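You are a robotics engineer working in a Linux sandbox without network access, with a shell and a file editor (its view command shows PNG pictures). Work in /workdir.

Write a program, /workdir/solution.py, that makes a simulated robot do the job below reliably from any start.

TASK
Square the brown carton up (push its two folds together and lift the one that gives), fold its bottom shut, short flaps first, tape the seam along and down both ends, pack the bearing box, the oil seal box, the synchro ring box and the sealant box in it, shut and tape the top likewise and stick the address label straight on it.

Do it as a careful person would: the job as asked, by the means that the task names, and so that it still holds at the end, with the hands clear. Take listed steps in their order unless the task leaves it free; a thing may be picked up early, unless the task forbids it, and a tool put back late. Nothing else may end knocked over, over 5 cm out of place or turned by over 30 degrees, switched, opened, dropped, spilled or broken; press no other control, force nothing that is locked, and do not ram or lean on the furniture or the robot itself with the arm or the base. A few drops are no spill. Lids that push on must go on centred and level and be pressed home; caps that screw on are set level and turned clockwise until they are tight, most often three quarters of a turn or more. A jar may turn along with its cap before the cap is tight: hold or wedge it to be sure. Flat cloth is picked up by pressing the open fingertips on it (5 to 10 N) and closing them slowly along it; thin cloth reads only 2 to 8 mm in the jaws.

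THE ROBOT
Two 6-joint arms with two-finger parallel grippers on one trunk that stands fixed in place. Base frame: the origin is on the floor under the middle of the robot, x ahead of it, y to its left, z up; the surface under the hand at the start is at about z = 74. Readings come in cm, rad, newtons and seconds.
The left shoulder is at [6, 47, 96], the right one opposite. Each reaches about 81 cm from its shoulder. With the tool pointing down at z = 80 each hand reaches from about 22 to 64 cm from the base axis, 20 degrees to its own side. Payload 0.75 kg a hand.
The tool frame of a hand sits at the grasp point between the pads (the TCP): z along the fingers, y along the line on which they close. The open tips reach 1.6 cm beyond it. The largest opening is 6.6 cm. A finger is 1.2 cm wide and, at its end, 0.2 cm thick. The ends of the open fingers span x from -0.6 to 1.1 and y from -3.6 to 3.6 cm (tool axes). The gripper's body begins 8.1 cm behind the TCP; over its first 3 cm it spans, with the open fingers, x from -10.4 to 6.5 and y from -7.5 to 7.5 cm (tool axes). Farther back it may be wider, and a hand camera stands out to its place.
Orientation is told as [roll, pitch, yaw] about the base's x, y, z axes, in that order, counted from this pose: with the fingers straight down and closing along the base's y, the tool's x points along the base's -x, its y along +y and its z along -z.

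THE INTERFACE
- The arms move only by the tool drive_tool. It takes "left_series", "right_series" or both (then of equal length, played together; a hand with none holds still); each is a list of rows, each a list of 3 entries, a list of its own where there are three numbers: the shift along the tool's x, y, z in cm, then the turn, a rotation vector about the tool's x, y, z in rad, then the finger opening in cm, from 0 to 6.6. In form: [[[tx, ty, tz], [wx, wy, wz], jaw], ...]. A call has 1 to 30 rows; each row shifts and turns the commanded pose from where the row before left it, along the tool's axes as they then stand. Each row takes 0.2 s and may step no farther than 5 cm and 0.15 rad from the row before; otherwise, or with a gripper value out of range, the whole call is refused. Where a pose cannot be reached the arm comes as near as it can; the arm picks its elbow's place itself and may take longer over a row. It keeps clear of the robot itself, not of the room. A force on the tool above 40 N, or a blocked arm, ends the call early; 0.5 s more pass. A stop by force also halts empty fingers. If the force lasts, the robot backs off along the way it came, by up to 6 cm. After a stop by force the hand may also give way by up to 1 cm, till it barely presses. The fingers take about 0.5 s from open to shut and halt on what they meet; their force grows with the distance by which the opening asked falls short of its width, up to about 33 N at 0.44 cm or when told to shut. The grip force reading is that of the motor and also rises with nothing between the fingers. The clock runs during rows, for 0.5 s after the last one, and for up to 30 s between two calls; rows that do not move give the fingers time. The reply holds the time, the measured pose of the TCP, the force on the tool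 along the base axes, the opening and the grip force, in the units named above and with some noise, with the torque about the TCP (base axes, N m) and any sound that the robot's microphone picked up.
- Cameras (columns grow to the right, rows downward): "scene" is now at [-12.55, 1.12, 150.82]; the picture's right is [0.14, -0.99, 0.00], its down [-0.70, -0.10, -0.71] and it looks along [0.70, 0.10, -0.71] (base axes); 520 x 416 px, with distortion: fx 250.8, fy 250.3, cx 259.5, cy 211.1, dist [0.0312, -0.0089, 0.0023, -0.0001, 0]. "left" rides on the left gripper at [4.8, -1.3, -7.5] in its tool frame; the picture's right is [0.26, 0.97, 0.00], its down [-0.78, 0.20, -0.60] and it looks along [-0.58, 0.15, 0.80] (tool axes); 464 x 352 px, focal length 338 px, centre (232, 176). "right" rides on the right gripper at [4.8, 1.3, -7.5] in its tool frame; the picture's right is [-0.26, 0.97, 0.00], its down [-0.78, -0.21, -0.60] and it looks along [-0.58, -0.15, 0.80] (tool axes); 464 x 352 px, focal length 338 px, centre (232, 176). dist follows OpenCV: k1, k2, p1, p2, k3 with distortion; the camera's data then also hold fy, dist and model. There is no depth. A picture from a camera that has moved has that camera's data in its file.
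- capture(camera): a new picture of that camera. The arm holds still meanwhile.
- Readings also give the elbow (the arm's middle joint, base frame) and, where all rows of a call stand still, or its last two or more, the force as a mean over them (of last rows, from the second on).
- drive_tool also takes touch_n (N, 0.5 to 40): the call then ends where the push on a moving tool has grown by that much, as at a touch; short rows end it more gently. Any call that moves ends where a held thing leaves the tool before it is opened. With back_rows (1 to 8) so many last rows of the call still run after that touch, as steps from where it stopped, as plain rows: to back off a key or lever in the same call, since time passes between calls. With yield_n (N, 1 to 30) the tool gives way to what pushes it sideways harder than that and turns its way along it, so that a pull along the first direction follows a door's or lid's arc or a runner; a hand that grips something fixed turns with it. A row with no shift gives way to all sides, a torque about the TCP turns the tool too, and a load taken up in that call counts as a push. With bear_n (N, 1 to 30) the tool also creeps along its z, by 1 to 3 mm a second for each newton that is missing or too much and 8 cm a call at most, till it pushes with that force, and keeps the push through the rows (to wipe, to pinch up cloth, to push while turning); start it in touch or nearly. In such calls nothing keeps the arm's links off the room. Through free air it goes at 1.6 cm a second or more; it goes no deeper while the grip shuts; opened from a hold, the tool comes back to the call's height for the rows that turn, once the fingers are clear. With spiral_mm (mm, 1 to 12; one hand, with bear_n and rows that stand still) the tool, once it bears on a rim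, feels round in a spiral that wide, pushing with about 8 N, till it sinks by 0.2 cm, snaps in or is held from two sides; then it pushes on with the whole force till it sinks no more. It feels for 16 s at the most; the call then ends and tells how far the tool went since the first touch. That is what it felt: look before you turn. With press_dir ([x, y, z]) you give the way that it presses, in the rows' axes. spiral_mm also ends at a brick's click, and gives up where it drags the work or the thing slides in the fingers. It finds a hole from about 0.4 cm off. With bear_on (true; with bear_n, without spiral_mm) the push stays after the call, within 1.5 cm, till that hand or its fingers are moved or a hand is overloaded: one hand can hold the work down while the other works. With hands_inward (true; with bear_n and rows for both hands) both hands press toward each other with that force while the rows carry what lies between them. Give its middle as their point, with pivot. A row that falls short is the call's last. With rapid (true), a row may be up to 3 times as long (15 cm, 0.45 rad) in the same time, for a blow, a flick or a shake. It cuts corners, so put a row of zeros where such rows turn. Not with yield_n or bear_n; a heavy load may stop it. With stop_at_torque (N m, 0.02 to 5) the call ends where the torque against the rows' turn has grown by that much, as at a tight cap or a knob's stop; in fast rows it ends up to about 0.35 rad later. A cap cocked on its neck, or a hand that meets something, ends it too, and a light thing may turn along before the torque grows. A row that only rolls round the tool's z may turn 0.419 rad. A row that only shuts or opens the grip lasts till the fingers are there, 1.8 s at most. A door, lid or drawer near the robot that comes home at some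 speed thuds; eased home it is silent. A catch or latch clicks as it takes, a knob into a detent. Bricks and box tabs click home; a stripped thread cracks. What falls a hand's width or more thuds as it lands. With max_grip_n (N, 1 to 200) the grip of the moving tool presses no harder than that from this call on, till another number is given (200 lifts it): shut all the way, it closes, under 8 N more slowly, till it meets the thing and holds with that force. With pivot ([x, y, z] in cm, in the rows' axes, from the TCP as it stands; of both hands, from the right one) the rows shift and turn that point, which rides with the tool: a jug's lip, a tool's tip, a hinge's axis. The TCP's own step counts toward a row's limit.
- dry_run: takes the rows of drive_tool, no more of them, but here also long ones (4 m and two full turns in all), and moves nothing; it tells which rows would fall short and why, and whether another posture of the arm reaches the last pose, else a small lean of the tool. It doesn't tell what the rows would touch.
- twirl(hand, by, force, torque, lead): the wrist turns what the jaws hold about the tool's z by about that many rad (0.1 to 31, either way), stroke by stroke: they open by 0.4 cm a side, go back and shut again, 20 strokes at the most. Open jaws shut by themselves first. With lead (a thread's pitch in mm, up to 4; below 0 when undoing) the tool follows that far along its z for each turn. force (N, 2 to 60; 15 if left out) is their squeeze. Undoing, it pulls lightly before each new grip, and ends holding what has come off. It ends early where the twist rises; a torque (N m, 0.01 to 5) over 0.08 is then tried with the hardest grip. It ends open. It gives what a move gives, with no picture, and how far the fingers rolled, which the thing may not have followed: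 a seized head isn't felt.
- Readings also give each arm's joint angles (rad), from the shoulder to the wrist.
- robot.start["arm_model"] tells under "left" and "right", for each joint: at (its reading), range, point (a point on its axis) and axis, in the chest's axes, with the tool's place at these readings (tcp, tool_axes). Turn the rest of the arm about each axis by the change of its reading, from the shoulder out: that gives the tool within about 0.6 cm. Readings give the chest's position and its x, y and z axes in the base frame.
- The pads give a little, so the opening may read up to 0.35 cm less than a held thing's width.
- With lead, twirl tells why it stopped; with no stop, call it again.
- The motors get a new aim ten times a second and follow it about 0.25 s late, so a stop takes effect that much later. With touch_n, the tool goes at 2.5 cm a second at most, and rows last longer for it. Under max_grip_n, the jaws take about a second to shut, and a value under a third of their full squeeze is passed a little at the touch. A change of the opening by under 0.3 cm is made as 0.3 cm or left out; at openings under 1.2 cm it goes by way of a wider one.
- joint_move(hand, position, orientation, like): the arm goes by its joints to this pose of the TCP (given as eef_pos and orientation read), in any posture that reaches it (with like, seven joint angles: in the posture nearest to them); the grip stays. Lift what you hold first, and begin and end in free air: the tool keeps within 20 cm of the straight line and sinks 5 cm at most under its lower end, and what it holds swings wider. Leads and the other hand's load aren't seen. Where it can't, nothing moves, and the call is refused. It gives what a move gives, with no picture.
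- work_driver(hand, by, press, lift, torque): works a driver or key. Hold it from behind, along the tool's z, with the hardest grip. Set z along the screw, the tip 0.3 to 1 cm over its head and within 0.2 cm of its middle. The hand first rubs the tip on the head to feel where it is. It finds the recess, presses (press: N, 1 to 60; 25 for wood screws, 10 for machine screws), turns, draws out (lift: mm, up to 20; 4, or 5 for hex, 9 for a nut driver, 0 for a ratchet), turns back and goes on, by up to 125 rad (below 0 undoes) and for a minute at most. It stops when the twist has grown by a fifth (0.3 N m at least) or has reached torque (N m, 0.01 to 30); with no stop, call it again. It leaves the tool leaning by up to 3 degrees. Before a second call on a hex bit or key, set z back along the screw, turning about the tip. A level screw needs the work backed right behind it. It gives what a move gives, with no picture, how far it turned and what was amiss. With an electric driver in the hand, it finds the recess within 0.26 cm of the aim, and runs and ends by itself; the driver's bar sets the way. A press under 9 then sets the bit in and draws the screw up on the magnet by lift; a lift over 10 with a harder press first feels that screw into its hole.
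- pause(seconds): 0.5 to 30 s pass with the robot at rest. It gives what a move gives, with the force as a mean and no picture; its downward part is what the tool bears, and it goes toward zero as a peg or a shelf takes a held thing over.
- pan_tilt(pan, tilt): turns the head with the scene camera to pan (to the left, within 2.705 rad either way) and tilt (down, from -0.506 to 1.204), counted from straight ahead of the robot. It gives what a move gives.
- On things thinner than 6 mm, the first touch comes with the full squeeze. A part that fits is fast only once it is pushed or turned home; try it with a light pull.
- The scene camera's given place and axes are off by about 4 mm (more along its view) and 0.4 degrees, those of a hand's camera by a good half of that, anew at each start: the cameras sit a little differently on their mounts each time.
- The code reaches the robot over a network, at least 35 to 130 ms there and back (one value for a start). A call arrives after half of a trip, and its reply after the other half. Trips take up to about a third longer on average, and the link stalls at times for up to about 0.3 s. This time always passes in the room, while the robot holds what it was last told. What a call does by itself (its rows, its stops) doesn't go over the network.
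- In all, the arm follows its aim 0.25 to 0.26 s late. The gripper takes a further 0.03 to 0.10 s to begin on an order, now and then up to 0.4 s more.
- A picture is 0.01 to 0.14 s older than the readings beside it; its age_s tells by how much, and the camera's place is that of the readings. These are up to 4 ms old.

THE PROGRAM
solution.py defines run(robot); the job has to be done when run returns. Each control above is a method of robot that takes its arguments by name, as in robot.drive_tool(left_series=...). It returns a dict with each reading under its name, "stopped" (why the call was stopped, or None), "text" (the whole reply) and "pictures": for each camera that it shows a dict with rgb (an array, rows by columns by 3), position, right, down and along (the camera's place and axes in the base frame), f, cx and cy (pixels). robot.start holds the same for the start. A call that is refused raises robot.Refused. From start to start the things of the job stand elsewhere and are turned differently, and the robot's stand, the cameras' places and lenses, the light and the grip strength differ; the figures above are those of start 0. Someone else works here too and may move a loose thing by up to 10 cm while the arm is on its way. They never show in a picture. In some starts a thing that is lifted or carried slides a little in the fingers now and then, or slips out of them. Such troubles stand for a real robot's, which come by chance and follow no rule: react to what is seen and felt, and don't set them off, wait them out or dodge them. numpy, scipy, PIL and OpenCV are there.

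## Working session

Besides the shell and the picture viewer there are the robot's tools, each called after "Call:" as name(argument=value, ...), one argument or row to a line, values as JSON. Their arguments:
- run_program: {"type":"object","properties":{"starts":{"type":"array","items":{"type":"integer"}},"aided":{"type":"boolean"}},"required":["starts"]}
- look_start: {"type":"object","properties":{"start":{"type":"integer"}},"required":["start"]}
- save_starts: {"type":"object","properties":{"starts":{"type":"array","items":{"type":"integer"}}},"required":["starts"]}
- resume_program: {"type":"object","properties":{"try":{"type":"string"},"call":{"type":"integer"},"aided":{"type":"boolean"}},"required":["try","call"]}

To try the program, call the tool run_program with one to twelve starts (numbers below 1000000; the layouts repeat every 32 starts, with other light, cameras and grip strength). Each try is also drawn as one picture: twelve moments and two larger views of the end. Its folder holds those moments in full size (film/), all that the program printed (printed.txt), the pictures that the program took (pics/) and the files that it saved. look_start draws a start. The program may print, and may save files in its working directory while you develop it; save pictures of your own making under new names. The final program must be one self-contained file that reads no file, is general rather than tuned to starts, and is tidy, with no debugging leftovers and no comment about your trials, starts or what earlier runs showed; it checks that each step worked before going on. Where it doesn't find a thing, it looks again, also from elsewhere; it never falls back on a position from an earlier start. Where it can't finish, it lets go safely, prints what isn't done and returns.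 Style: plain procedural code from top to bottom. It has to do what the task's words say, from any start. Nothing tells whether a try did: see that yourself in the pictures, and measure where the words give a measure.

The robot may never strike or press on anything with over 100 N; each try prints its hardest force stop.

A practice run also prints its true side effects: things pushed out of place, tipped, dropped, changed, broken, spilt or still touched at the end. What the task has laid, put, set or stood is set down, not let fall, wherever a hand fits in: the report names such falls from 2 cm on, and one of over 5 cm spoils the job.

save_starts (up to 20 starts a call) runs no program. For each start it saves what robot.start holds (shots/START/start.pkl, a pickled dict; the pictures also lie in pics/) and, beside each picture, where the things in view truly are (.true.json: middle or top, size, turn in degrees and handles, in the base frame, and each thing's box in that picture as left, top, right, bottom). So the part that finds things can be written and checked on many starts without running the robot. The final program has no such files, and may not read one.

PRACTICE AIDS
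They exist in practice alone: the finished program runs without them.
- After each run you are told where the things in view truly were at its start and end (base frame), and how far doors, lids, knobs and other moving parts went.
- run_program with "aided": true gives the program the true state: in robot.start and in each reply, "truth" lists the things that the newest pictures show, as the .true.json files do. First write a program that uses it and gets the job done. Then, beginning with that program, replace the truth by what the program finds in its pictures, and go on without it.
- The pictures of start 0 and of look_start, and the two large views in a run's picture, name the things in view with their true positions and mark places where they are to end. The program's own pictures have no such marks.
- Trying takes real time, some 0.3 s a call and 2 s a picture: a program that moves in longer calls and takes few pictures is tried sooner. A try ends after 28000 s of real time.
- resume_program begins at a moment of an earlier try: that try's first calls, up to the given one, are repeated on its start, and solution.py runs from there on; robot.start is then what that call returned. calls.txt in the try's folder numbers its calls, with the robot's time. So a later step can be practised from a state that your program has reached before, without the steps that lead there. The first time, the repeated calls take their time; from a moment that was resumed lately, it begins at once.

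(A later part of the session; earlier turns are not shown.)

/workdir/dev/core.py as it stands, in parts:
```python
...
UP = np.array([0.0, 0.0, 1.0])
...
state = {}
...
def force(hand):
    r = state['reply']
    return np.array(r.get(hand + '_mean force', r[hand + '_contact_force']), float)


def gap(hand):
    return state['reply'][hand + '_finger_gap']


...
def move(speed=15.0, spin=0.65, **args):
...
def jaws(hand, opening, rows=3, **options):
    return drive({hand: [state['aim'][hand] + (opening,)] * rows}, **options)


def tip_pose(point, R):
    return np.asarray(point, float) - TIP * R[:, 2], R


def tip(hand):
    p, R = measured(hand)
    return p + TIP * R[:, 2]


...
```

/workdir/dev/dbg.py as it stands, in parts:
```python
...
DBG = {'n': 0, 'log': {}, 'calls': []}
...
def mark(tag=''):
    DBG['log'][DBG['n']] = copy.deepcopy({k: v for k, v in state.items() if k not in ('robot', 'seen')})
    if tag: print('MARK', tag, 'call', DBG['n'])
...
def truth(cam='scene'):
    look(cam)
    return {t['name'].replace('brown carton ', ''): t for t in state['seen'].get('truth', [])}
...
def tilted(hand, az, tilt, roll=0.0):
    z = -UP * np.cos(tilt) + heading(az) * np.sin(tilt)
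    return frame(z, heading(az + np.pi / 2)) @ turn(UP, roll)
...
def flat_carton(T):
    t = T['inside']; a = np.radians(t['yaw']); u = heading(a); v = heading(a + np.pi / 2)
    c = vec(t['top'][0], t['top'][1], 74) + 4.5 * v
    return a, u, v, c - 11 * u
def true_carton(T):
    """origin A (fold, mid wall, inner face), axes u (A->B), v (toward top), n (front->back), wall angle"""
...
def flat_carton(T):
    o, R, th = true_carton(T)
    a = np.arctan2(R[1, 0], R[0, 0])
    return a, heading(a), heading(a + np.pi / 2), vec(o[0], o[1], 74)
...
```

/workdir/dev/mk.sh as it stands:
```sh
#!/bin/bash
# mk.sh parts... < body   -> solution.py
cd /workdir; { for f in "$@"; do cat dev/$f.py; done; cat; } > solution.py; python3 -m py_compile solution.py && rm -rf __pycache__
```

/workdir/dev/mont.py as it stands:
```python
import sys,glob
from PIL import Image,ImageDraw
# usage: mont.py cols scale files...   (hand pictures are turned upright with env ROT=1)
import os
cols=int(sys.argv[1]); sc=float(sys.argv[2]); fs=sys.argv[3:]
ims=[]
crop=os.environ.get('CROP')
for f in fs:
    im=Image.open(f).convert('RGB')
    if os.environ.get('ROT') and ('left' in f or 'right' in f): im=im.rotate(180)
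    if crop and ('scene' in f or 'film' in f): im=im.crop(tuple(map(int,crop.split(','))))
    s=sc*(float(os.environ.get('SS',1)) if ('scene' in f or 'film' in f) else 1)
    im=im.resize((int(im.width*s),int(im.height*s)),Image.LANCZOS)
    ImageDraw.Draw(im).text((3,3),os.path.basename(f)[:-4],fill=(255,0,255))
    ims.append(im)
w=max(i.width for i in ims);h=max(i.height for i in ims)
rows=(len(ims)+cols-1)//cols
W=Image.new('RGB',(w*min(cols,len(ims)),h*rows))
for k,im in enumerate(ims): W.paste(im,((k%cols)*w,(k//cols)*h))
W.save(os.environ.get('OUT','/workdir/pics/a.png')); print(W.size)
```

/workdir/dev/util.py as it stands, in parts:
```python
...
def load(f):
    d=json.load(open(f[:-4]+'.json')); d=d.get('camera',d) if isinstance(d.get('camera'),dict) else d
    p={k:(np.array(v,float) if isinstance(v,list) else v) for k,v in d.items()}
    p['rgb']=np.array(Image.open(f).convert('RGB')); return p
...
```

Call:
resume_program(
  try="051_start15",
  call=201,
  aided=true,
)

```text
start 15: the program ran to its end; ended at 241 s after 22 calls; force stops 0; side effects: sp carton front bottom is still touched; sp gun is still touched; picture: runs/052_start15/film.png
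truly, at the start (base frame, cm): brown carton middle [42.5, -2.5, 74.2], turned -90.0 degrees; bearing box middle [33.5, 17.7, 76.0], turned -86.0 degrees; brown carton inside top [38.0, -2.5, 81.8], turned -90.0 degrees; oil seal box middle [33.8, 27.3, 75.9], turned -95.0 degrees; synchro ring box middle [47.5, 17.7, 76.4], turned -93.0 degrees; sealant box middle [47.0, 27.3, 76.3], turned 2.0 degrees; address label middle [63.4, 18.0, 81.5], turned -90.0 degrees; order board middle [42.0, 22.5, 74.4], turned -90.0 degrees; brown carton left bottom flap middle [34.0, 1.0, 74.8], turned to 0.0 degrees (shut 90.0, open 0.0); brown carton front bottom flap middle [33.6, -2.5, 74.2], turned to 0.0 degrees (shut 90.0, open 0.0); brown carton back bottom flap middle [33.6, -17.5, 75.1], turned to 0.0 degrees (shut 90.0, open 0.0); brown carton left wall middle [42.5, 1.0, 74.8], turned to 2.0 degrees (shut 90.0, open 0.0); brown carton back wall middle [42.5, -17.5, 75.1], turned to 178.0 degrees (shut 90.0, open 0.0); brown carton left top flap middle [51.0, 1.0, 74.8], turned to 0.0 degrees (shut 90.0, open 0.0); label feeder middle [66.0, 18.0, 77.7], turned -90.0 degrees; brown carton front top flap middle [51.4, -2.5, 74.2], turned to 0.0 degrees (shut 90.0, open 0.0)
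truly, at the end (base frame, cm): brown carton middle [40.2, -6.2, 86.6], turned -177.0 degrees; bearing box middle [34.3, 18.4, 76.0], turned -82.0 degrees; brown carton inside top [40.7, -13.9, 91.1], turned -177.0 degrees; oil seal box middle [34.0, 27.9, 75.9], turned -91.0 degrees; synchro ring box middle [48.8, 20.3, 76.4], turned -85.0 degrees; sealant box middle [47.1, 28.8, 76.3], turned 6.0 degrees; address label middle [63.4, 18.0, 81.5], turned -90.0 degrees; brown carton front bottom flap middle [40.4, -10.0, 91.7], turned to 89.8 degrees (shut 90.0, open 0.0); red tape gun middle [16.2, -22.6, 97.6], turned 2.0 degrees; brown carton right bottom flap middle [33.0, -14.4, 91.3], turned to 89.7 degrees (shut 90.0, open 0.0); brown carton back bottom flap middle [40.3, -17.8, 91.7], turned to 89.9 degrees (shut 90.0, open 0.0); brown carton right wall middle [29.2, -14.5, 86.6], turned to 87.8 degrees (shut 90.0, open 0.0); brown carton front top flap middle [40.2, -6.3, 77.8], turned to 1.0 degrees (shut 90.0, open 0.0); brown carton back wall middle [40.5, -21.6, 86.6], turned to 92.2 degrees (shut 90.0, open 0.0); brown carton right top flap middle [29.2, -14.5, 78.1], turned to -0.0 degrees (shut 90.0, open 0.0); order board middle [42.4, 23.7, 74.4], turned -86.0 degrees
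truly, parts that move: brown carton left bottom flap turns from 90 (shut) to 0 (open) degrees: 0 at the start, 0 to 0 on the way, 0 at the end; brown carton front bottom flap turns from 90 (shut) to 0 (open) degrees: 0 at the start, 0 to 89.8 on the way, 89.8 at the end; brown carton back bottom flap turns from 90 (shut) to 0 (open) degrees: 0 at the start, 0 to 90.3 on the way, 89.9 at the end; brown carton left wall turns from 90 (shut) to 0 (open) degrees: 2 at the start, 2 to 2 on the way, 2 at the end; brown carton back wall turns from 90 (shut) to 0 (open) degrees: 178 at the start, 92.2 to 178 on the way, 92.2 at the end; brown carton left top flap turns from 90 (shut) to 0 (open) degrees: 0 at the start, 0 to 0 on the way, 0 at the end; brown carton front top flap turns from 90 (shut) to 0 (open) degrees: 0 at the start, 0 to 1.6 on the way, 1 at the end; brown carton right bottom flap turns from 90 (shut) to 0 (open) degrees: 89.9 at the start, 89.7 to 89.9 on the way, 89.7 at the end
#205 lean nom [-17.1  -0.8  -2.6] true [-15.6  -0.6  -2.5] off [ 0.1 -0.1  0.5] F [1. 1. 1.] gap 2.16 box [ 0.3 -0.1  0. ] [90, 90]  
#208 near nom [-14.1  -1.2  -3.2] true [-12.7  -1.   -3.1] off [0.3 0.3 1.1] F [-5. -6. -1.] gap 2.16 box [ 0.3 -0.1  0. ] [90, 90]  
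#210 touch nom [-13.7  -0.7  -3.3] true [-12.6  -0.8  -3.5] off [0.7 0.3 1.1] F [-8. -5. -3.] gap 2.16 box [ 0.3 -0.1  0. ] [90, 90]  
#212 touch nom [-13.2  -0.6  -3.4] true [-12.6  -1.   -4.1] off [1.  0.2 1.1] F [-8. -5. -3.] gap 2.23 box [ 0.3 -0.1  0. ] [90, 90]  
#215 roll nom [-12.5  -0.8  -4.8] true [-12.4  -1.3  -6.3] off [ 0.9 -0.1  0.4] F [-4.  0.  3.] gap 2.3 box [ 0.3 -0.1  0. ] [90, 90]  
#217 roll nom [-12.5  -1.   -6.1] true [-12.5  -1.4  -7.5] off [ 0.8 -0.2  0.4] F [-3. -0.  4.] gap 2.3 box [ 0.3 -0.1  0. ] [90, 90]  
#220 off nom [-16.5  -1.1  -5.7] true [-16.4  -1.6  -7.2] off [ 0.  -0.1  0.7] F [  4.   7. -12.] gap 2.3 box [ 0.3 -0.1  0. ] [90, 90]  
#223 side nom [-17.   -7.8  -5.9] true [-17.2  -7.8  -7.5] off [ 0.1 -0.4  0.5] F [ 3.  7. -6.] gap 2.3 box [ 0.3 -0.1  0. ] [90, 90]
```

```bash
cd /workdir; ls runs/052_start15/pics/*.png; CROP=200,190,340,330 SS=3.2 python3 dev/mont.py 4 1 runs/052_start15/pics/*scene.png
```

```text
runs/052_start15/pics/245_scene.png
runs/052_start15/pics/249_scene.png
runs/052_start15/pics/252_scene.png
runs/052_start15/pics/254_scene.png
runs/052_start15/pics/256_scene.png
runs/052_start15/pics/259_scene.png
runs/052_start15/pics/261_scene.png
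runs/052_start15/pics/264_scene.png
runs/052_start15/pics/267_scene.png
(1792, 1344)
```

View /workdir/pics/a.png

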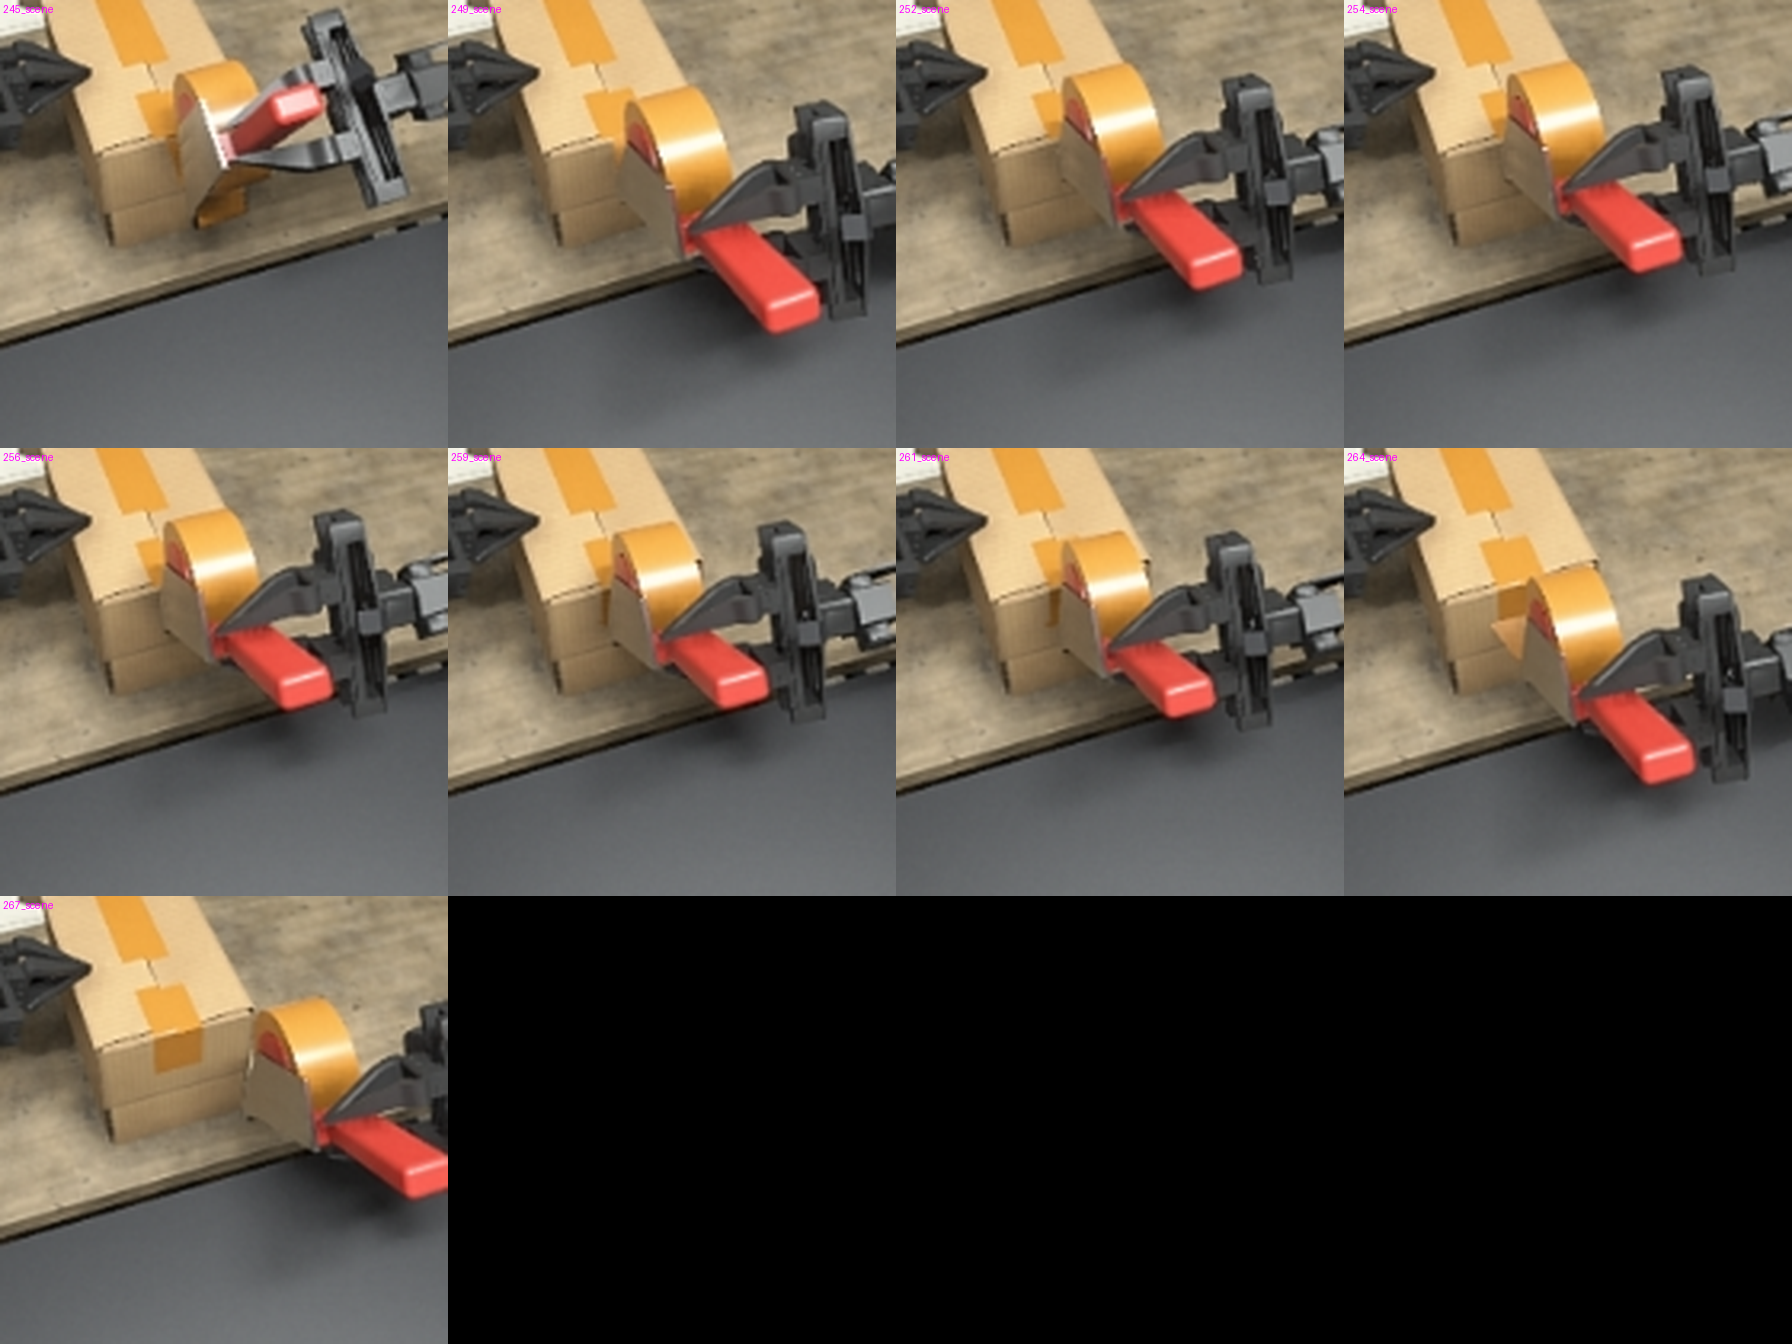

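```bash
cd /workdir
for r in 003 004 005 006 007 008; do echo "== $r"; d=$(ls -d runs/${r}_*); sed -n '/^def main/,$p' $d/solution.py | head -24 | cut -c1-220; grep -v '^ *$' $d/printed.txt | tail -7 | cut -c1-230; done 2>&1 | head -150
```

```text
== 003
right_finger_gap: 6.6
right_grasp_force: 0.0
right_joint angles: [0.48, 0.602, 0.0, 1.244, -0.269, 0.756, 0.482]
right_elbow: [25.4, -36.9, 117.31]
chest position: [-0.0, -0.0, 96.0]
chest axes: [[1.0, 0.0, 0.0], [0.0, 1.0, 0.0], [0.0, 0.0, 1.0]]
head pan, tilt: [0.136, 0.784]
== 004
left to [60.35 18.1  93.74] got [ 54.35  22.53 102.94] rot err [ -6.38 -24.28  14.99] stopped in row 2 (left hand): the arm was blocked; the commanded pose is now the measured one [-14.1, 5.8, -13.1] []
left to [ 54.35  22.53 107.94] got [ 54.    22.63 100.38] rot err [1.89 4.46 0.17] stopped in row 2 (left hand): the force on the tool passed its limit at 40 N (the readings are from after the stop); the commanded pose is now the 
left to [59.66 26.27 91.8 ] got [60.14 26.1  93.08] rot err [-0.39 -2.12  0.26] None [8.5, -1.3, 2.2] []
left to [59.66 26.27 86.8 ] got [59.61 26.02 87.58] rot err [-0.63 -0.83 -0.29] None [-1.7, 0.4, 2.7] []
left to [59.61 26.02 92.58] got [59.24 26.1  90.28] rot err [ 0.24  2.31 -0.14] None [1.5, -1.2, -5.8] []
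left to [51.31 19.93 91.2 ] got [51.78 19.82 91.87] rot err [ 0.37 -1.06  0.16] None [8.4, -5.8, -2.6] []
left to [51.31 19.93 86.2 ] got [51.49 19.81 87.65] rot err [-0.7  -1.33  0.09] None [1.1, -1.3, 3.2] []
== 005
 TRUTH {'left wall': 4.1, 'right wall': 4.1, 'leftT': 0.0, 'rightT': -0.0, 'back wall': 175.9, 'leftB': 0.0, 'rightB': -0.0, 'frontT': 0.0} [('inside', [41.2, 3.7, 85.1], -90.0, None), ('brown carton', [45.7, 1.1, 77.9], -90.0, 20
a105 l t=26 tip [46.7 12.3 74.2] err [4.1 4.7 0.4] [ 1. -3.  2.] F [0. 5. 3.] gap 4.97 q [ 0.8  1.6  0.8  0.6 -1.7] 
a105 r t=26 tip [ 44.2 -11.6  89.1] err [ 1.6 -1.7  1.2] [ 1. -2. -2.] F [ -7. -13.  10.] gap 4.97 q [ 0.5  1.5  0.3  1.  -1. ] 
 TRUTH {'left wall': 84.8, 'right wall': 84.8, 'leftT': 0.0, 'leftB': 0.0, 'rightB': -0.0, 'back wall': 95.2, 'rightT': -0.0, 'backB': 0.0} [('inside', [41.6, 0.8, 81.8], -91.0, None), ('brown carton', [46.0, 0.7, 74.2], -91.0, 0)
a120 l t=28 tip [47.4 12.7 74.6] err [4.8 5.2 0.8] [ 0. -2.  4.] F [1. 8. 7.] gap 4.97 q [ 0.7  1.6  0.8  0.6 -1.6] 
a120 r t=28 tip [44.3 -7.4 89. ] err [ 1.7 -1.   2.4] [ 2. -2. -3.] F [-3. -9. 19.] gap 4.97 q [ 0.5  1.4  0.3  1.  -1. ] 
 TRUTH {'left wall': 100.8, 'leftT': 0.0, 'right wall': 100.8, 'rightB': -0.0, 'leftB': 0.0, 'back wall': 79.2, 'rightT': -0.0, 'backB': 0.0} [('inside', [41.6, 0.9, 81.8], -92.0, None), ('brown carton', [46.1, 0.7, 74.2], -92.0, 
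== 006
def main(robot):
    RL=tilted('left',-np.pi/2,0.55); RR=tilted('right',np.pi/2,0.35)
    x=42.5
    move(left=tip_pose([x,10.5,90],RL)+(5,), right=tip_pose([x,-30.5,90],RR)+(5,))
    move(left=tip_pose([x,10.5,73.8],RL), right=tip_pose([x,-30.5,73.8],RR))
    move(left=tip_pose([x-1,6,73.8],RL), right=tip_pose([x-0.5,-28.5,73.8],RR),speed=4); rep('touch')
    move(left=tip_pose([x-1,3,73.8],RL), right=tip_pose([x-0.5,-31,73.8],RR),speed=4); rep('shift')
    move(right=[tip_pose([x-0.5,-31,78],RR),tip_pose([x-0.5,-29.5,84],RR),tip_pose([x-0.5,-28.5,88],RR)],speed=6); rep('lifted'); show()
    for k in range(1,7):
        move(left=tip_pose([x-1-0.45*k,3-0.5*k,73.8],RL),right=tip_pose([x-0.5-0.45*k,-28.5+1.1*k,88],RR),speed=4); rep('sq%d'%k); T=show()
        if T['left wall']['now']>15: break
    y=tip('left')[1]
    RL2=tilted('left',-np.pi/2,0.8)
    move(left=tip_pose([x-0.5,y-0.5,74.0],RL2),right=tip_pose([x,y-22.5,88],RR),speed=6); rep('90'); show()
    move(right=tip_pose([x,y-28,88],RR),speed=6); rep('rel','right'); show()
    move(right=tip_pose([x,y-18,87.5],RR),speed=6); rep('over'); show()
    move(right=tip_pose([x,y-28,88],RR),speed=6); rep('rel','right'); show()
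    state['robot'].pause(seconds=10); show('10s')
#22  TRUTH backW=178 leftW=2 [([42.0, 1.5, 85.4], -94.0, None), ([46.2, -1.7, 78.4], -94.0, 23)]
#23 over l tip [48.6 11.  74.3] err [2.5 2.9 0.1] [ 1. -1.  2.] F [-1.  3.  2.] gap 5.0 q [ 1.6  1.2  0.6 -2. ] stopped in row 8 (right hand): the arm was blocked (hand on something outside); the commanded pose i
#23 over r tip [ 45.9 -23.2  87.7] err [0. 0. 0.] [0. 0. 0.] F [ 8.  3. -1.] gap 5.0 q [ 1.7  0.3  0.9 -1.2] stopped in row 8 (right hand): the arm was blocked (hand on something outside); the commanded pose i
#24  TRUTH backW=178 leftW=2 [([44.3, 4.1, 85.3], -95.0, None), ([48.4, 0.8, 78.2], -95.0, 22)]
#25 rel r tip [ 42.9 -23.5  87.8] err [ 0.4 -0.2 -0.2] [ 0. -0. -1.] F [10.  4. -2.] gap 5.0 q [ 1.8  0.4  0.9 -1.4] 
#26  TRUTH backW=178 leftW=2 [([43.6, 4.3, 85.4], -100.0, None), ([47.5, 0.7, 78.3], -100.0, 22)]
#28 10s TRUTH backW=178 leftW=2 [([43.6, 4.3, 85.4], -101.0, None), ([47.4, 0.6, 78.3], -101.0, 22)]
== 007
def main(robot):
    DBG['n']=32
    RL=tilted('left',-np.pi/2,0.55); RR=tilted('right',np.pi/2,0.35)
    x=42.5;t=np.radians(120)
    state['aim']={'left':tip_pose([x,7.5,73.8],RL),'right':tip_pose([x,-13.5-14*np.cos(t),74.4+14*np.sin(t)],RR)}
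    move(left=tip_pose([46.5,12,74.5],RL),right=tip_pose([44,-16,90],RR),speed=5); rep('rel'); show()
    move(left=[tip_pose([46,16,80],RL),tip_pose([42,25,95],RL)],right=tip_pose([40,-30,95],RR)); show()
    state['robot'].pause(seconds=20); show('20s')
    R=tilted('right',0.6,0.9)
    move(right=tip_pose([30,-20,92],R)); look('right')
    move(right=tip_pose([33,-13,90],R)); look('right')
    R=tilted('left',-0.6,0.9)
    move(right=tip_pose([30,-30,95],tilted('right',0.6,0.5)),left=tip_pose([30,18,90],R)); look('left')
#33 rel l tip [49.6 15.6 75.2] err [3.  3.6 0.7] [ 0. -2.  2.] F [-6.  1.  3.] gap 5.0 q [ 1.6  0.8  0.7 -1.7] 
#33 rel r tip [ 44.  -15.8  89.3] err [-0.   0.2 -0.7] [-0.  0.  0.] F [10.  7. -3.] gap 5.0 q [ 1.6  0.3  1.  -1.2] 
#34  TRUTH backW=139 leftW=41 [([41.5, 1.8, 81.8], -91.0, None), ([45.9, 1.7, 74.2], -91.0, 0)]
#36  TRUTH backW=139 leftW=41 [([41.5, 1.8, 81.8], -91.0, None), ([45.9, 1.7, 74.2], -91.0, 0), ([44.9, -40.4, 76.9], 0.0, 0)]
#38 20s TRUTH backW=139 leftW=41 [([41.5, 1.8, 81.8], -91.0, None), ([45.9, 1.7, 74.2], -91.0, 0), ([44.9, -40.4, 76.9], 0.0, 0)]
== 008
def main(robot):
    # front wall y from -9.3 to 12.7, x=45.9
    RR=tilted('right',np.pi/2,0.7)
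    # flap test: back bottom flap at z=84.2, hinge x=40.7, y -20.6..1.4
    R=tilted('right',0.6,0.5)
    move(right=[tip_pose([35,-6,92],R)+(0,),tip_pose([35,-6,85],R)])
    for a in (30,60,90,110):
        t=np.radians(a)
        move(right=tip_pose([40.7-5.5*np.cos(t)-0.5*np.sin(t),-6,84.2-5.5*np.sin(t)+0.5*np.cos(t)],tilted('right',0.3,min(0.9,0.5+t/3))),speed=5); rep('f%d'%a,'right'); show()
    move(right=[tip_pose([33,-6,79],tilted('right',0.3,0.8)),tip_pose([28,-6,84],R),tip_pose([30,-15,95],R)],speed=6); show('released')
    state['robot'].pause(seconds=20); show('20s')
#43  TRUTH backB=2 backW=160 leftB=1 leftW=20 rightW=20 [([42.3, 2.4, 81.8], -90.0, None), ([46.7, 2.4, 74.2], -90.0, 0)]
#44 f90 r tip [39.9 -6.1 78.7] err [-0.3 -0.1  0. ] [-0.  0.  0.] F [-3. -7.  4.] gap 0.0 q [ 1.9 -1.7  0.6  2.3] 
#45  TRUTH backB=1 backW=166 leftB=1 leftW=14 rightW=14 [([42.3, 2.4, 81.8], -90.0, None), ([46.7, 2.4, 74.2], -90.0, 0)]
#46 f110 r tip [41.8 -6.1 79. ] err [-0.3 -0.1  0.1] [-0. -0.  0.] F [-4. -6.  5.] gap 0.0 q [ 1.8 -1.7  0.6  2.3] 
#47  TRUTH backB=1 backW=165 leftB=1 leftW=15 rightW=15 [([42.8, 2.4, 81.8], -89.0, None), ([47.3, 2.4, 74.2], -89.0, 0)]
#49 released TRUTH backB=1 backW=164 leftW=16 rightW=16 [([42.8, 2.4, 81.8], -89.0, None), ([47.2, 2.4, 74.2], -89.0, 0)]
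#51 20s TRUTH backB=1 backW=164 leftW=16 rightW=16 [([42.8, 2.4, 81.8], -89.0, None), ([47.2, 2.4, 74.2], -89.0, 0)]
```

```bash
cd /workdir; python3 - <<'EOF'
import json,glob
f=glob.glob('shots/15/pics/*scene*.true.json')[0]
for t in json.load(open(f)):
    if 'carton' in t['name']: print({k:v for k,v in t.items() if k!='box'})
EOF
ls runs
```

```text
003_start0
004_start0
005_start15
006_start15
007_start15
008_start15
009_start15
010_start8
011_start15
012_start8
013_start8
014_start8
015_start8
016_start15
017_start15
018_start15
019_start15
020_start15
021_start15
022_start15
023_start15
024_start15
025_start15
026_start15
027_start15
028_start15
029_start15
030_start15
031_start15
032_start15
033_start15
034_start15
035_start15
036_start15
037_start15
038_start15
039_start15
040_start15
041_start15
042_start15
043_start15
044_start15
045_start15
046_start15
047_start15
048_start15
049_start15
050_start15
051_start15
052_start15Traceback (most recent call last):
  File "<stdin>", line 4, in <module>
TypeError: string indices must be integers, not 'str'
```

```bash
cd /workdir; python3 - <<'EOF'
import json,glob
f=glob.glob('shots/15/pics/*scene*.true.json')[0]
d=json.load(open(f)); print(d.keys())
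for k,v in d.items():
    if isinstance(v,list):
        for t in v:
            if isinstance(t,dict) and 'carton' in t.get('name',''): print({k:v for k,v in t.items() if k not in('box',)})
EOF
sed -n '/^def \(main\|run\)/,$p' runs/005_start15/solution.py | tail -22 | cut -c1-200; cut -c1-170 runs/005_start15/printed.txt | grep -v TRUTH | head -24;  grep TRUTH runs/005_start15/printed.txt | sed 's/.*left wall.: \([0-9.]*\).*brown carton.,\(.*\)/\1 \2/' | cut -c1-60
```

```text
dict_keys(['time_s', 'things'])
{'name': 'brown carton', 'centre': [42.5, -2.5, 74.2], 'size': [22.0, 10.1, 0.4], 'yaw': -90.0, 'tilt': 0, 'foot_top_z': [74.0, 74.3]}
{'name': 'brown carton inside', 'top': [38.0, -2.5, 81.8], 'size': [20.8, 13.8], 'yaw': -90.0}
{'name': 'brown carton left bottom flap', 'centre': [34.0, 1.0, 74.8], 'handles': [[31.0, -1.4, 74.9]], 'moves': 'turns', 'axis': [0.0, -1.0, 0.03], 'pivot': [37.8, 1.0, 74.8], 'now': 0.0, 'shut_open': [90.0, 0.0]}
{'name': 'brown carton front bottom flap', 'centre': [33.6, -2.5, 74.2], 'handles': [[30.6, 1.1, 74.2]], 'moves': 'turns', 'axis': [0.0, 1.0, 0.0], 'pivot': [37.4, -2.5, 74.2], 'now': 0.0, 'shut_open': [90.0, 0.0]}
{'name': 'brown carton back bottom flap', 'centre': [33.6, -17.5, 75.1], 'handles': [[30.6, -21.1, 75.1]], 'moves': 'turns', 'axis': [0.0, -1.0, 0.0], 'pivot': [37.4, -17.5, 75.1], 'now': 0.0, 'shut_open': [90.0, 0.0]}
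{'name': 'brown carton left wall', 'centre': [42.5, 1.0, 74.8], 'moves': 'turns', 'axis': [-1.0, 0.0, 0.0], 'pivot': [42.5, -6.5, 74.9], 'now': 2.0, 'shut_open': [90.0, 0.0]}
{'name': 'brown carton back wall', 'centre': [42.5, -17.5, 75.1], 'moves': 'turns', 'axis': [-1.0, 0.0, 0.0], 'pivot': [42.5, -28.5, 74.9], 'now': 178.0, 'shut_open': [90.0, 0.0]}
{'name': 'brown carton left top flap', 'centre': [51.0, 1.0, 74.8], 'handles': [[54.0, 1.0, 74.8]], 'moves': 'turns', 'axis': [0.0, 1.0, -0.03], 'pivot': [47.2, 1.0, 74.8], 'now': 0.0, 'shut_open': [90.0, 0.0]}
{'name': 'brown carton front top flap', 'centre': [51.4, -2.5, 74.2], 'handles': [[54.4, -2.5, 74.2]], 'moves': 'turns', 'axis': [0.0, -1.0, 0.0], 'pivot': [47.6, -2.5, 74.2], 'now': 0.0, 'shut_open': [90.0, 0.0]}
def run(robot):
    begin(robot)
    RL=tilted('left',-np.pi/2,0.55); RR=tilted('right',np.pi/2,0.35)
    x=42.5
    move(left=tip_pose([x,10.5,90],RL)+(5,), right=tip_pose([x,-30.5,90],RR)+(5,)); rep('above')
    move(left=tip_pose([x,10.5,76],RL), right=tip_pose([x,-30.5,76],RR)); rep('low')
    look('left'); look('right')
    for z in (75,74.5,74,73.5,73):
        move(left=tip_pose([x,10.5,z],RL), right=tip_pose([x,-30.5,z],RR)); rep('z%.1f'%z)
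    move(left=tip_pose([x,10.5,73.8],RL), right=tip_pose([x,-30.5,73.8],RR))
    move(left=tip_pose([x,8,73.8],RL), right=tip_pose([x,-28,73.8],RR),speed=4); rep('touch'); show()
    move(left=tip_pose([x,7.5,73.8],RL), right=tip_pose([x,-27,74.2],RR),speed=4); rep('push'); show()
    look('left'); look('right')
    for a in (10,20,35,55,75,90,105,120):
        t=np.radians(a)
        move(right=tip_pose([x,-13.5-14*np.cos(t),74.4+14*np.sin(t)],RR),speed=5); rep('a%d'%a); show()
above l t=3 tip [42.2 10.6 90.1] err [-0.3  0.1  0.1] [ 0. -0. -0.] F [-8.  4.  1.] gap 5.0 q [ 0.4  1.6  0.6  0.9 -1.3] 
above r t=3 tip [ 42.5 -30.4  90.1] err [-0.   0.   0.1] [ 1. -0. -0.] F [-3. -0.  1.] gap 5.0 q [ 0.2  1.9  0.4  1.  -1.5] 
low l t=5 tip [42.7 10.2 76.5] err [ 0.1 -0.3  0.5] [-0. -0. -0.] F [ 1. -1.  3.] gap 5.0 q [ 0.7  1.7  0.8  0.6 -1.6] 
low r t=5 tip [ 42.7 -30.1  76.5] err [0.2 0.3 0.5] [ 1. -0. -0.] F [2. 1. 3.] gap 5.0 q [ 0.5  2.   0.6  0.7 -1.8] 
z75.0 l t=6 tip [42.6 10.3 75.5] err [ 0.1 -0.2  0.5] [-0. -0. -0.] F [-0.  0.  3.] gap 5.0 q [ 0.7  1.7  0.9  0.6 -1.6] 
z75.0 r t=6 tip [ 42.6 -30.1  75.4] err [0.1 0.3 0.4] [ 1. -0. -0.] F [-1. -1.  3.] gap 5.0 q [ 0.5  2.   0.6  0.6 -1.8] 
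z74.5 l t=7 tip [42.5 10.3 74.8] err [ 0.  -0.2  0.3] [-0. -0. -0.] F [-3.  2.  4.] gap 5.0 q [ 0.7  1.7  0.9  0.6 -1.7] 
z74.5 r t=7 tip [ 42.5 -29.9  75. ] err [0.  0.5 0.5] [ 1. -0.  0.] F [-4. -1.  6.] gap 5.0 q [ 0.5  2.   0.6  0.6 -1.8] 
z74.0 l t=7 tip [42.6 10.2 74.7] err [ 0.1 -0.3  0.6] [-0. -1. -1.] F [-4.  3.  8.] gap 5.0 q [ 0.7  1.7  0.9  0.6 -1.7] 
z74.0 r t=7 tip [ 42.4 -29.7  74.5] err [-0.1  0.8  0.5] [ 1. -0.  1.] F [-3. -1.  8.] gap 5.0 q [ 0.5  2.   0.6  0.6 -1.9] 
z73.5 l t=8 tip [42.6 10.  74.4] err [ 0.1 -0.5  0.9] [-1. -1. -1.] F [-5.  2.  9.] gap 4.97 q [ 0.7  1.7  0.9  0.6 -1.7] 
z73.5 r t=8 tip [ 42.6 -29.6  74.4] err [0.  0.9 0.9] [ 1. -1.  1.] F [-7. -2. 16.] gap 4.93 q [ 0.5  2.   0.6  0.6 -1.9] 
z73.0 l t=9 tip [42.6  9.8 74.2] err [ 0.1 -0.7  1.2] [-1. -2. -2.] F [-5.  1. 11.] gap 5.0 q [ 0.7  1.7  0.9  0.6 -1.7] 
z73.0 r t=9 tip [ 42.7 -29.5  74.3] err [0.2 1.  1.3] [ 1. -2.  1.] F [-11.  -2.  22.] gap 4.93 q [ 0.5  2.   0.7  0.6 -1.9] 
touch l t=11 tip [43.   8.5 74. ] err [0.5 0.5 0.2] [-0. -0.  1.] F [-8.  7.  4.] gap 5.0 q [ 0.8  1.6  0.8  0.6 -1.6] 
touch r t=11 tip [ 42.7 -28.7  74.2] err [ 0.2 -0.7  0.4] [ 1. -0. -2.] F [-7. -8.  6.] gap 4.97 q [ 0.5  2.   0.6  0.6 -1.8] 
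push l t=12 tip [43.3  8.4 74. ] err [0.8 0.9 0.2] [ 0. -0.  0.] F [-10.  14.  10.] gap 5.04 q [ 0.8  1.6  0.8  0.6 -1.6] 
push r t=12 tip [ 42.9 -28.7  74.2] err [ 0.4 -1.7  0. ] [ 0. -0. -1.] F [ -7. -10.   2.] gap 5.0 q [ 0.5  2.   0.6  0.6 -1.8] 
a10 l t=14 tip [43.3  8.4 74. ] err [0.8 0.9 0.2] [ 0. -0.  0.] F [-8. 12.  9.] gap 5.0 q [ 0.8  1.6  0.8  0.6 -1.6] 
a10 r t=14 tip [ 42.6 -28.6  76. ] err [ 0.1 -1.4 -0.8] [-0.  1. -1.] F [ 4. -5. -8.] gap 5.0 q [ 0.5  2.   0.6  0.7 -1.7] 
a20 l t=15 tip [43.4  8.4 74. ] err [0.9 0.9 0.2] [ 0. -0.  0.] F [-8. 13.  9.] gap 5.04 q [ 0.8  1.6  0.8  0.6 -1.6] 
a20 r t=15 tip [ 42.6 -28.5  78.1] err [ 0.1 -1.8 -1.1] [-0.  1. -1.] F [-0. -8. -6.] gap 5.0 q [ 0.4  2.   0.5  0.7 -1.6] 
a35 l t=16 tip [43.4  8.5 74. ] err [0.9 1.  0.2] [ 0. -0.  0.] F [-8. 13. 11.] gap 5.04 q [ 0.8  1.6  0.8  0.6 -1.6] 
a35 r t=16 tip [ 43.1 -27.9  81.4] err [ 0.6 -2.9 -1.1] [-1.  1. -2.] F [ -1. -13.  -5.] gap 5.0 q [ 0.4  1.9  0.5  0.8 -1.5] 
2.0  [42.6, -2.3, 74.2], -90.0, 0)]
2.0  [42.7, -2.4, 74.2], -91.0, 0)]
2.0  [42.8, -2.4, 74.7], -91.0, 3)]
2.0  [42.9, -2.3, 75.3], -91.0, 6)]
2.0  [42.9, -2.2, 76.3], -91.0, 11)]
2.1  [43.5, -1.4, 77.3], -90.0, 17)]
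2.1  [44.1, -0.8, 77.7], -89.0, 19)]
4.1  [45.7, 1.1, 77.9], -90.0, 20)]
84.8  [46.0, 0.7, 74.2], -91.0, 0)]
100.8  [46.1, 0.7, 74.2], -92.0, 0)]
```

```bash
cd /workdir; dev/mk.sh core dbg x1 <<'EOF'
def th(tag):
    T=truth(); o,R,t=true_carton(T); w=[T[k]['now'] for k in ('left wall','right wall') if k in T]
    print('#%d'%DBG['n'],tag,'th',w[:1],'A',o.round(1),'pitch %.1f'%np.degrees(np.arcsin(R[2,0])),'L',tip('left').round(1),force('left').round(),'R',tip('right').round(1),force('right').round(),(state['reply']['stopped'] or '')[:30]); mark()
    return T,np.degrees(t)
def main(robot):
    for tl,tr in ((0.25,-0.25),(0.25,0.1)):
        T=truth(); a,u,v,A=flat_carton(T); C=A+37*u
        RL=tilted('left',a,tl); RR=tilted('right',a+np.pi,tr)
        L=lambda s,z: tip_pose(A+s*u+z*UP,RL)+(4,); Rr=lambda s,z: tip_pose(C-s*u+z*UP,RR)+(4,)
        move(left=L(-2,8),right=Rr(-2,8)); move(left=L(-2,-.3),right=Rr(-2,-.3),speed=8); th('down')
        move(left=L(0.5,-.3),right=Rr(0.5,0),speed=4); th('touch')
        move(left=L(1.5,-.5),right=Rr(1.5,0.3),speed=4); th('sq')
        move(left=L(1.5,-.5),right=Rr(2,3.5),speed=4); _,t=th('lift')
        for k in (3,4,5):
            if t>6: break
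            move(left=L(k-.5,-.5),right=Rr(k,3.5),speed=4); _,t=th('sq%d'%k)
        if t>6: break
        move(left=L(1,-.3),right=Rr(1,0),speed=4); move(left=[L(-2,0),L(-2,8)],right=[Rr(-2,0),Rr(-2,8)])
EOF
```

```text
(no output)
```

Call:
run_program(
  starts=[15],
  aided=true,
)

```text
start 15: the program ran to its end; ended at 34 s after 36 calls; force stops 4, the hardest at 49 N; side effects: sp gun was pushed out of place; picture: runs/053_start15/film.png
truly, at the start (base frame, cm): brown carton middle [42.5, -2.5, 74.2], turned -90.0 degrees; bearing box middle [33.5, 17.7, 76.0], turned -86.0 degrees; brown carton inside top [38.0, -2.5, 81.8], turned -90.0 degrees; oil seal box middle [33.8, 27.3, 75.9], turned -95.0 degrees; synchro ring box middle [47.5, 17.7, 76.4], turned -93.0 degrees; sealant box middle [47.0, 27.3, 76.3], turned 2.0 degrees; address label middle [63.4, 18.0, 81.5], turned -90.0 degrees; order board middle [42.0, 22.5, 74.4], turned -90.0 degrees; brown carton left bottom flap middle [34.0, 1.0, 74.8], turned to 0.0 degrees (shut 90.0, open 0.0); brown carton front bottom flap middle [33.6, -2.5, 74.2], turned to 0.0 degrees (shut 90.0, open 0.0); brown carton back bottom flap middle [33.6, -17.5, 75.1], turned to 0.0 degrees (shut 90.0, open 0.0); brown carton left wall middle [42.5, 1.0, 74.8], turned to 2.0 degrees (shut 90.0, open 0.0); brown carton back wall middle [42.5, -17.5, 75.1], turned to 178.0 degrees (shut 90.0, open 0.0); brown carton left top flap middle [51.0, 1.0, 74.8], turned to 0.0 degrees (shut 90.0, open 0.0); label feeder middle [66.0, 18.0, 77.7], turned -90.0 degrees; brown carton front top flap middle [51.4, -2.5, 74.2], turned to 0.0 degrees (shut 90.0, open 0.0)
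truly, at the end (base frame, cm): brown carton middle [40.7, -5.4, 74.2], turned -85.0 degrees; bearing box middle [33.5, 17.7, 76.0], turned -86.0 degrees; brown carton inside top [36.3, -5.8, 81.8], turned -85.0 degrees; oil seal box middle [33.8, 27.3, 75.9], turned -95.0 degrees; synchro ring box middle [47.5, 17.7, 76.4], turned -93.0 degrees; sealant box middle [47.0, 27.3, 76.3], turned 2.0 degrees; address label middle [63.4, 18.0, 81.5], turned -90.0 degrees; red tape gun middle [46.1, -45.0, 76.9], turned -7.0 degrees; brown carton left wall middle [40.4, -1.9, 74.8], turned to 2.0 degrees (shut 90.0, open 0.0); brown carton left top flap middle [48.9, -1.1, 74.8], turned to 0.0 degrees (shut 90.0, open 0.0); brown carton left bottom flap middle [32.0, -2.7, 74.8], turned to 0.0 degrees (shut 90.0, open 0.0); brown carton front top flap middle [49.6, -4.6, 74.2], turned to 0.2 degrees (shut 90.0, open 0.0); brown carton right wall middle [42.4, -23.9, 74.4], turned to 2.0 degrees (shut 90.0, open 0.0); brown carton front bottom flap middle [31.9, -6.2, 74.2], turned to 0.1 degrees (shut 90.0, open 0.0); brown carton right bottom flap middle [34.0, -24.6, 74.4], turned to 0.0 degrees (shut 90.0, open 0.0); brown carton back wall middle [42.1, -20.3, 75.1], turned to 178.0 degrees (shut 90.0, open 0.0)
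truly, parts that move: brown carton left bottom flap turns from 90 (shut) to 0 (open) degrees: 0 at the start, 0 to 0 on the way, 0 at the end; brown carton front bottom flap turns from 90 (shut) to 0 (open) degrees: 0 at the start, 0 to 0.1 on the way, 0.1 at the end; brown carton back bottom flap turns from 90 (shut) to 0 (open) degrees: 0 at the start, 0 to 0.1 on the way, 0.1 at the end; brown carton left wall turns from 90 (shut) to 0 (open) degrees: 2 at the start, 2 to 2 on the way, 2 at the end; brown carton back wall turns from 90 (shut) to 0 (open) degrees: 178 at the start, 178 to 178 on the way, 178 at the end; brown carton left top flap turns from 90 (shut) to 0 (open) degrees: 0 at the start, 0 to 0 on the way, 0 at the end; brown carton front top flap turns from 90 (shut) to 0 (open) degrees: 0 at the start, 0 to 0.2 on the way, 0.2 at the end; brown carton back top flap turns from 90 (shut) to 0 (open) degrees: 0 at the start, 0 to 0.1 on the way, 0.1 at the end
#4 down th [2.0] A [42.5  8.5 74.4] pitch 0.1 L [42.8 10.4 74.3] [ 2. -2.  3.] R [ 42.7 -30.1  74.2] [2. 2. 3.] 
#6 touch th [2.0] A [42.4  8.6 74.4] pitch 0.1 L [43.   8.8 73.9] [-10.  12.   6.] R [ 42.6 -29.   74.1] [ -8. -11.   4.] 
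#8 sq th [2.0] A [42.3  8.6 74.6] pitch -0.2 L [43.5  8.7 73.9] [-16.  21.  15.] R [ 42.8 -28.9  74.3] [ -9. -14.   3.] 
#10 lift th [2.0] A [42.3  8.5 74.6] pitch 2.6 L [43.5  8.7 73.9] [-12.  18.  14.] R [ 42.7 -28.9  76.2] [ -1. -10.  -6.] 
#12 sq3 th [2.0] A [42.4  8.3 74.4] pitch 0.1 L [43.6  8.6 73.9] [ 4. -4.  5.] R [ 43.  -28.9  76.7] [3. 2. 1.] stopped in row 2 (left hand): 
#14 sq4 th [2.0] A [41.9  5.5 74.4] pitch 0.1 L [43.   5.7 74. ] [-7.  8.  7.] R [ 42.3 -24.7  77.5] [-6. -5.  0.] 
#16 sq5 th [2.0] A [41.9  4.3 74.3] pitch 0.1 L [42.9  4.3 74.1] [-7.  8.  4.] R [ 42.4 -23.7  77.6] [-7. -6.  2.] 
#22 down th [2.0] A [41.1  1.7 74.4] pitch 0.1 L [41.3  3.7 76.3] [ 6. -7. -5.] R [ 45.5 -36.4  79.2] [1. 0. 2.] stopped in row 6 (right hand):
#24 touch th [2.0] A [40.9  1.8 74.4] pitch 0.1 L [41.5  2.3 75.9] [ 8. -9. -5.] R [ 45.9 -36.1  79.2] [-5. -2.  9.] stopped in row 6 (right hand):
#26 sq th [2.0] A [40.6  2.  74.4] pitch 0.1 L [41.7  1.  75.3] [ 7. -8. -2.] R [ 46.5 -35.5  79.2] [1. 1. 2.] stopped in row 7 (right hand):
#28 lift th [2.0] A [40.8  2.8 74.4] pitch 0.1 L [41.9  0.4 74.7] [-7. 10.  5.] R [ 45.5 -34.8  79.2] [-1. -6. 17.] 
#30 sq3 th [2.0] A [40.8  2.8 74.4] pitch 0.1 L [42.3 -0.4 74.7] [-8. 11.  4.] R [ 45.3 -34.3  79.1] [-5. -9. 21.] 
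#32 sq4 th [2.0] A [40.9  3.  74.4] pitch 0.1 L [42.7 -1.3 74.7] [-7. 11.  6.] R [ 43.8 -31.5  78.1] [-3. -1.  4.] 
#34 sq5 th [2.0] A [40.7  1.9 74.4] pitch 0.1 L [42.4 -2.5 74.7] [-8. 12.  4.] R [ 43.4 -30.7  77.6] [-9. -3.  2.]
```

```bash
cd /workdir
cat >> dev/x1.py <<'EOF'
def th(tag):
    T=truth(); o,R,t=true_carton(T); w=[T[k]['now'] for k in ('left wall','right wall') if k in T]
    print('#%d'%DBG['n'],tag,'th',w[:1],{k[:5]:T[k]['now'] for k in T if 'bottom flap' in k and abs(T[k]['now'])>.9},'A',o.round(1),'pitch %.0f roll %.0f yaw %.0f'%(np.degrees(np.arcsin(R[2,0])),np.degrees(np.arcsin(R[2,1])),np.degrees(np.arctan2(R[1,0],R[0,0]))),'L',tip('left').round(1),force('left').round(),'R',tip('right').round(1),force('right').round(),gap('right'),(state['reply']['stopped'] or '')[:30]); mark()
    return T,np.degrees(t)
EOF
dev/mk.sh core dbg x1 <<'EOF'
def main(robot):
    T=truth(); a,u,v,A=flat_carton(T); state['flat']=(a,u,v,A); s0=29
    RL=tilted('left',a,0.6); H=A+s0*u-5.05*v+1.05*UP
    def F(al,r,tilt,jaw=5.0,z=0):
        R=tilted('right',a+np.pi/2,tilt,-np.pi/2); al=np.radians(al)
        e=H+r*(-v*np.cos(al)+UP*np.sin(al))+z*UP; up=v*np.cos(tilt)+UP*np.sin(tilt)
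        return tip_pose(e+up*jaw/2,R)+(jaw,)
    pin=A+(s0-2)*u+0*v
    move(left=tip_pose(pin+8*UP,RL)+(0,),right=F(0,9,.35,z=8))
    move(left=tip_pose(pin-1.0*UP,RL),right=F(0,9,.35,z=-.8),speed=6); th('down')
    move(right=F(0,7.2,.35,z=-.8),speed=3); th('touch')
    move(right=F(0,6.4,.35,z=-.6),speed=3); th('pre')
    for al,r,t in ((10,6.3,.35),(20,6.2,.45),(30,6.0,.6),(38,5.5,.75),(38,4,.75)):
        move(right=F(al,r,t),speed=3); th('a%d'%al)
    move(right=F(38,4,.75,0.0),speed=2); jaws('right',0); th('pinch')
EOF
```

```text
(no output)
```

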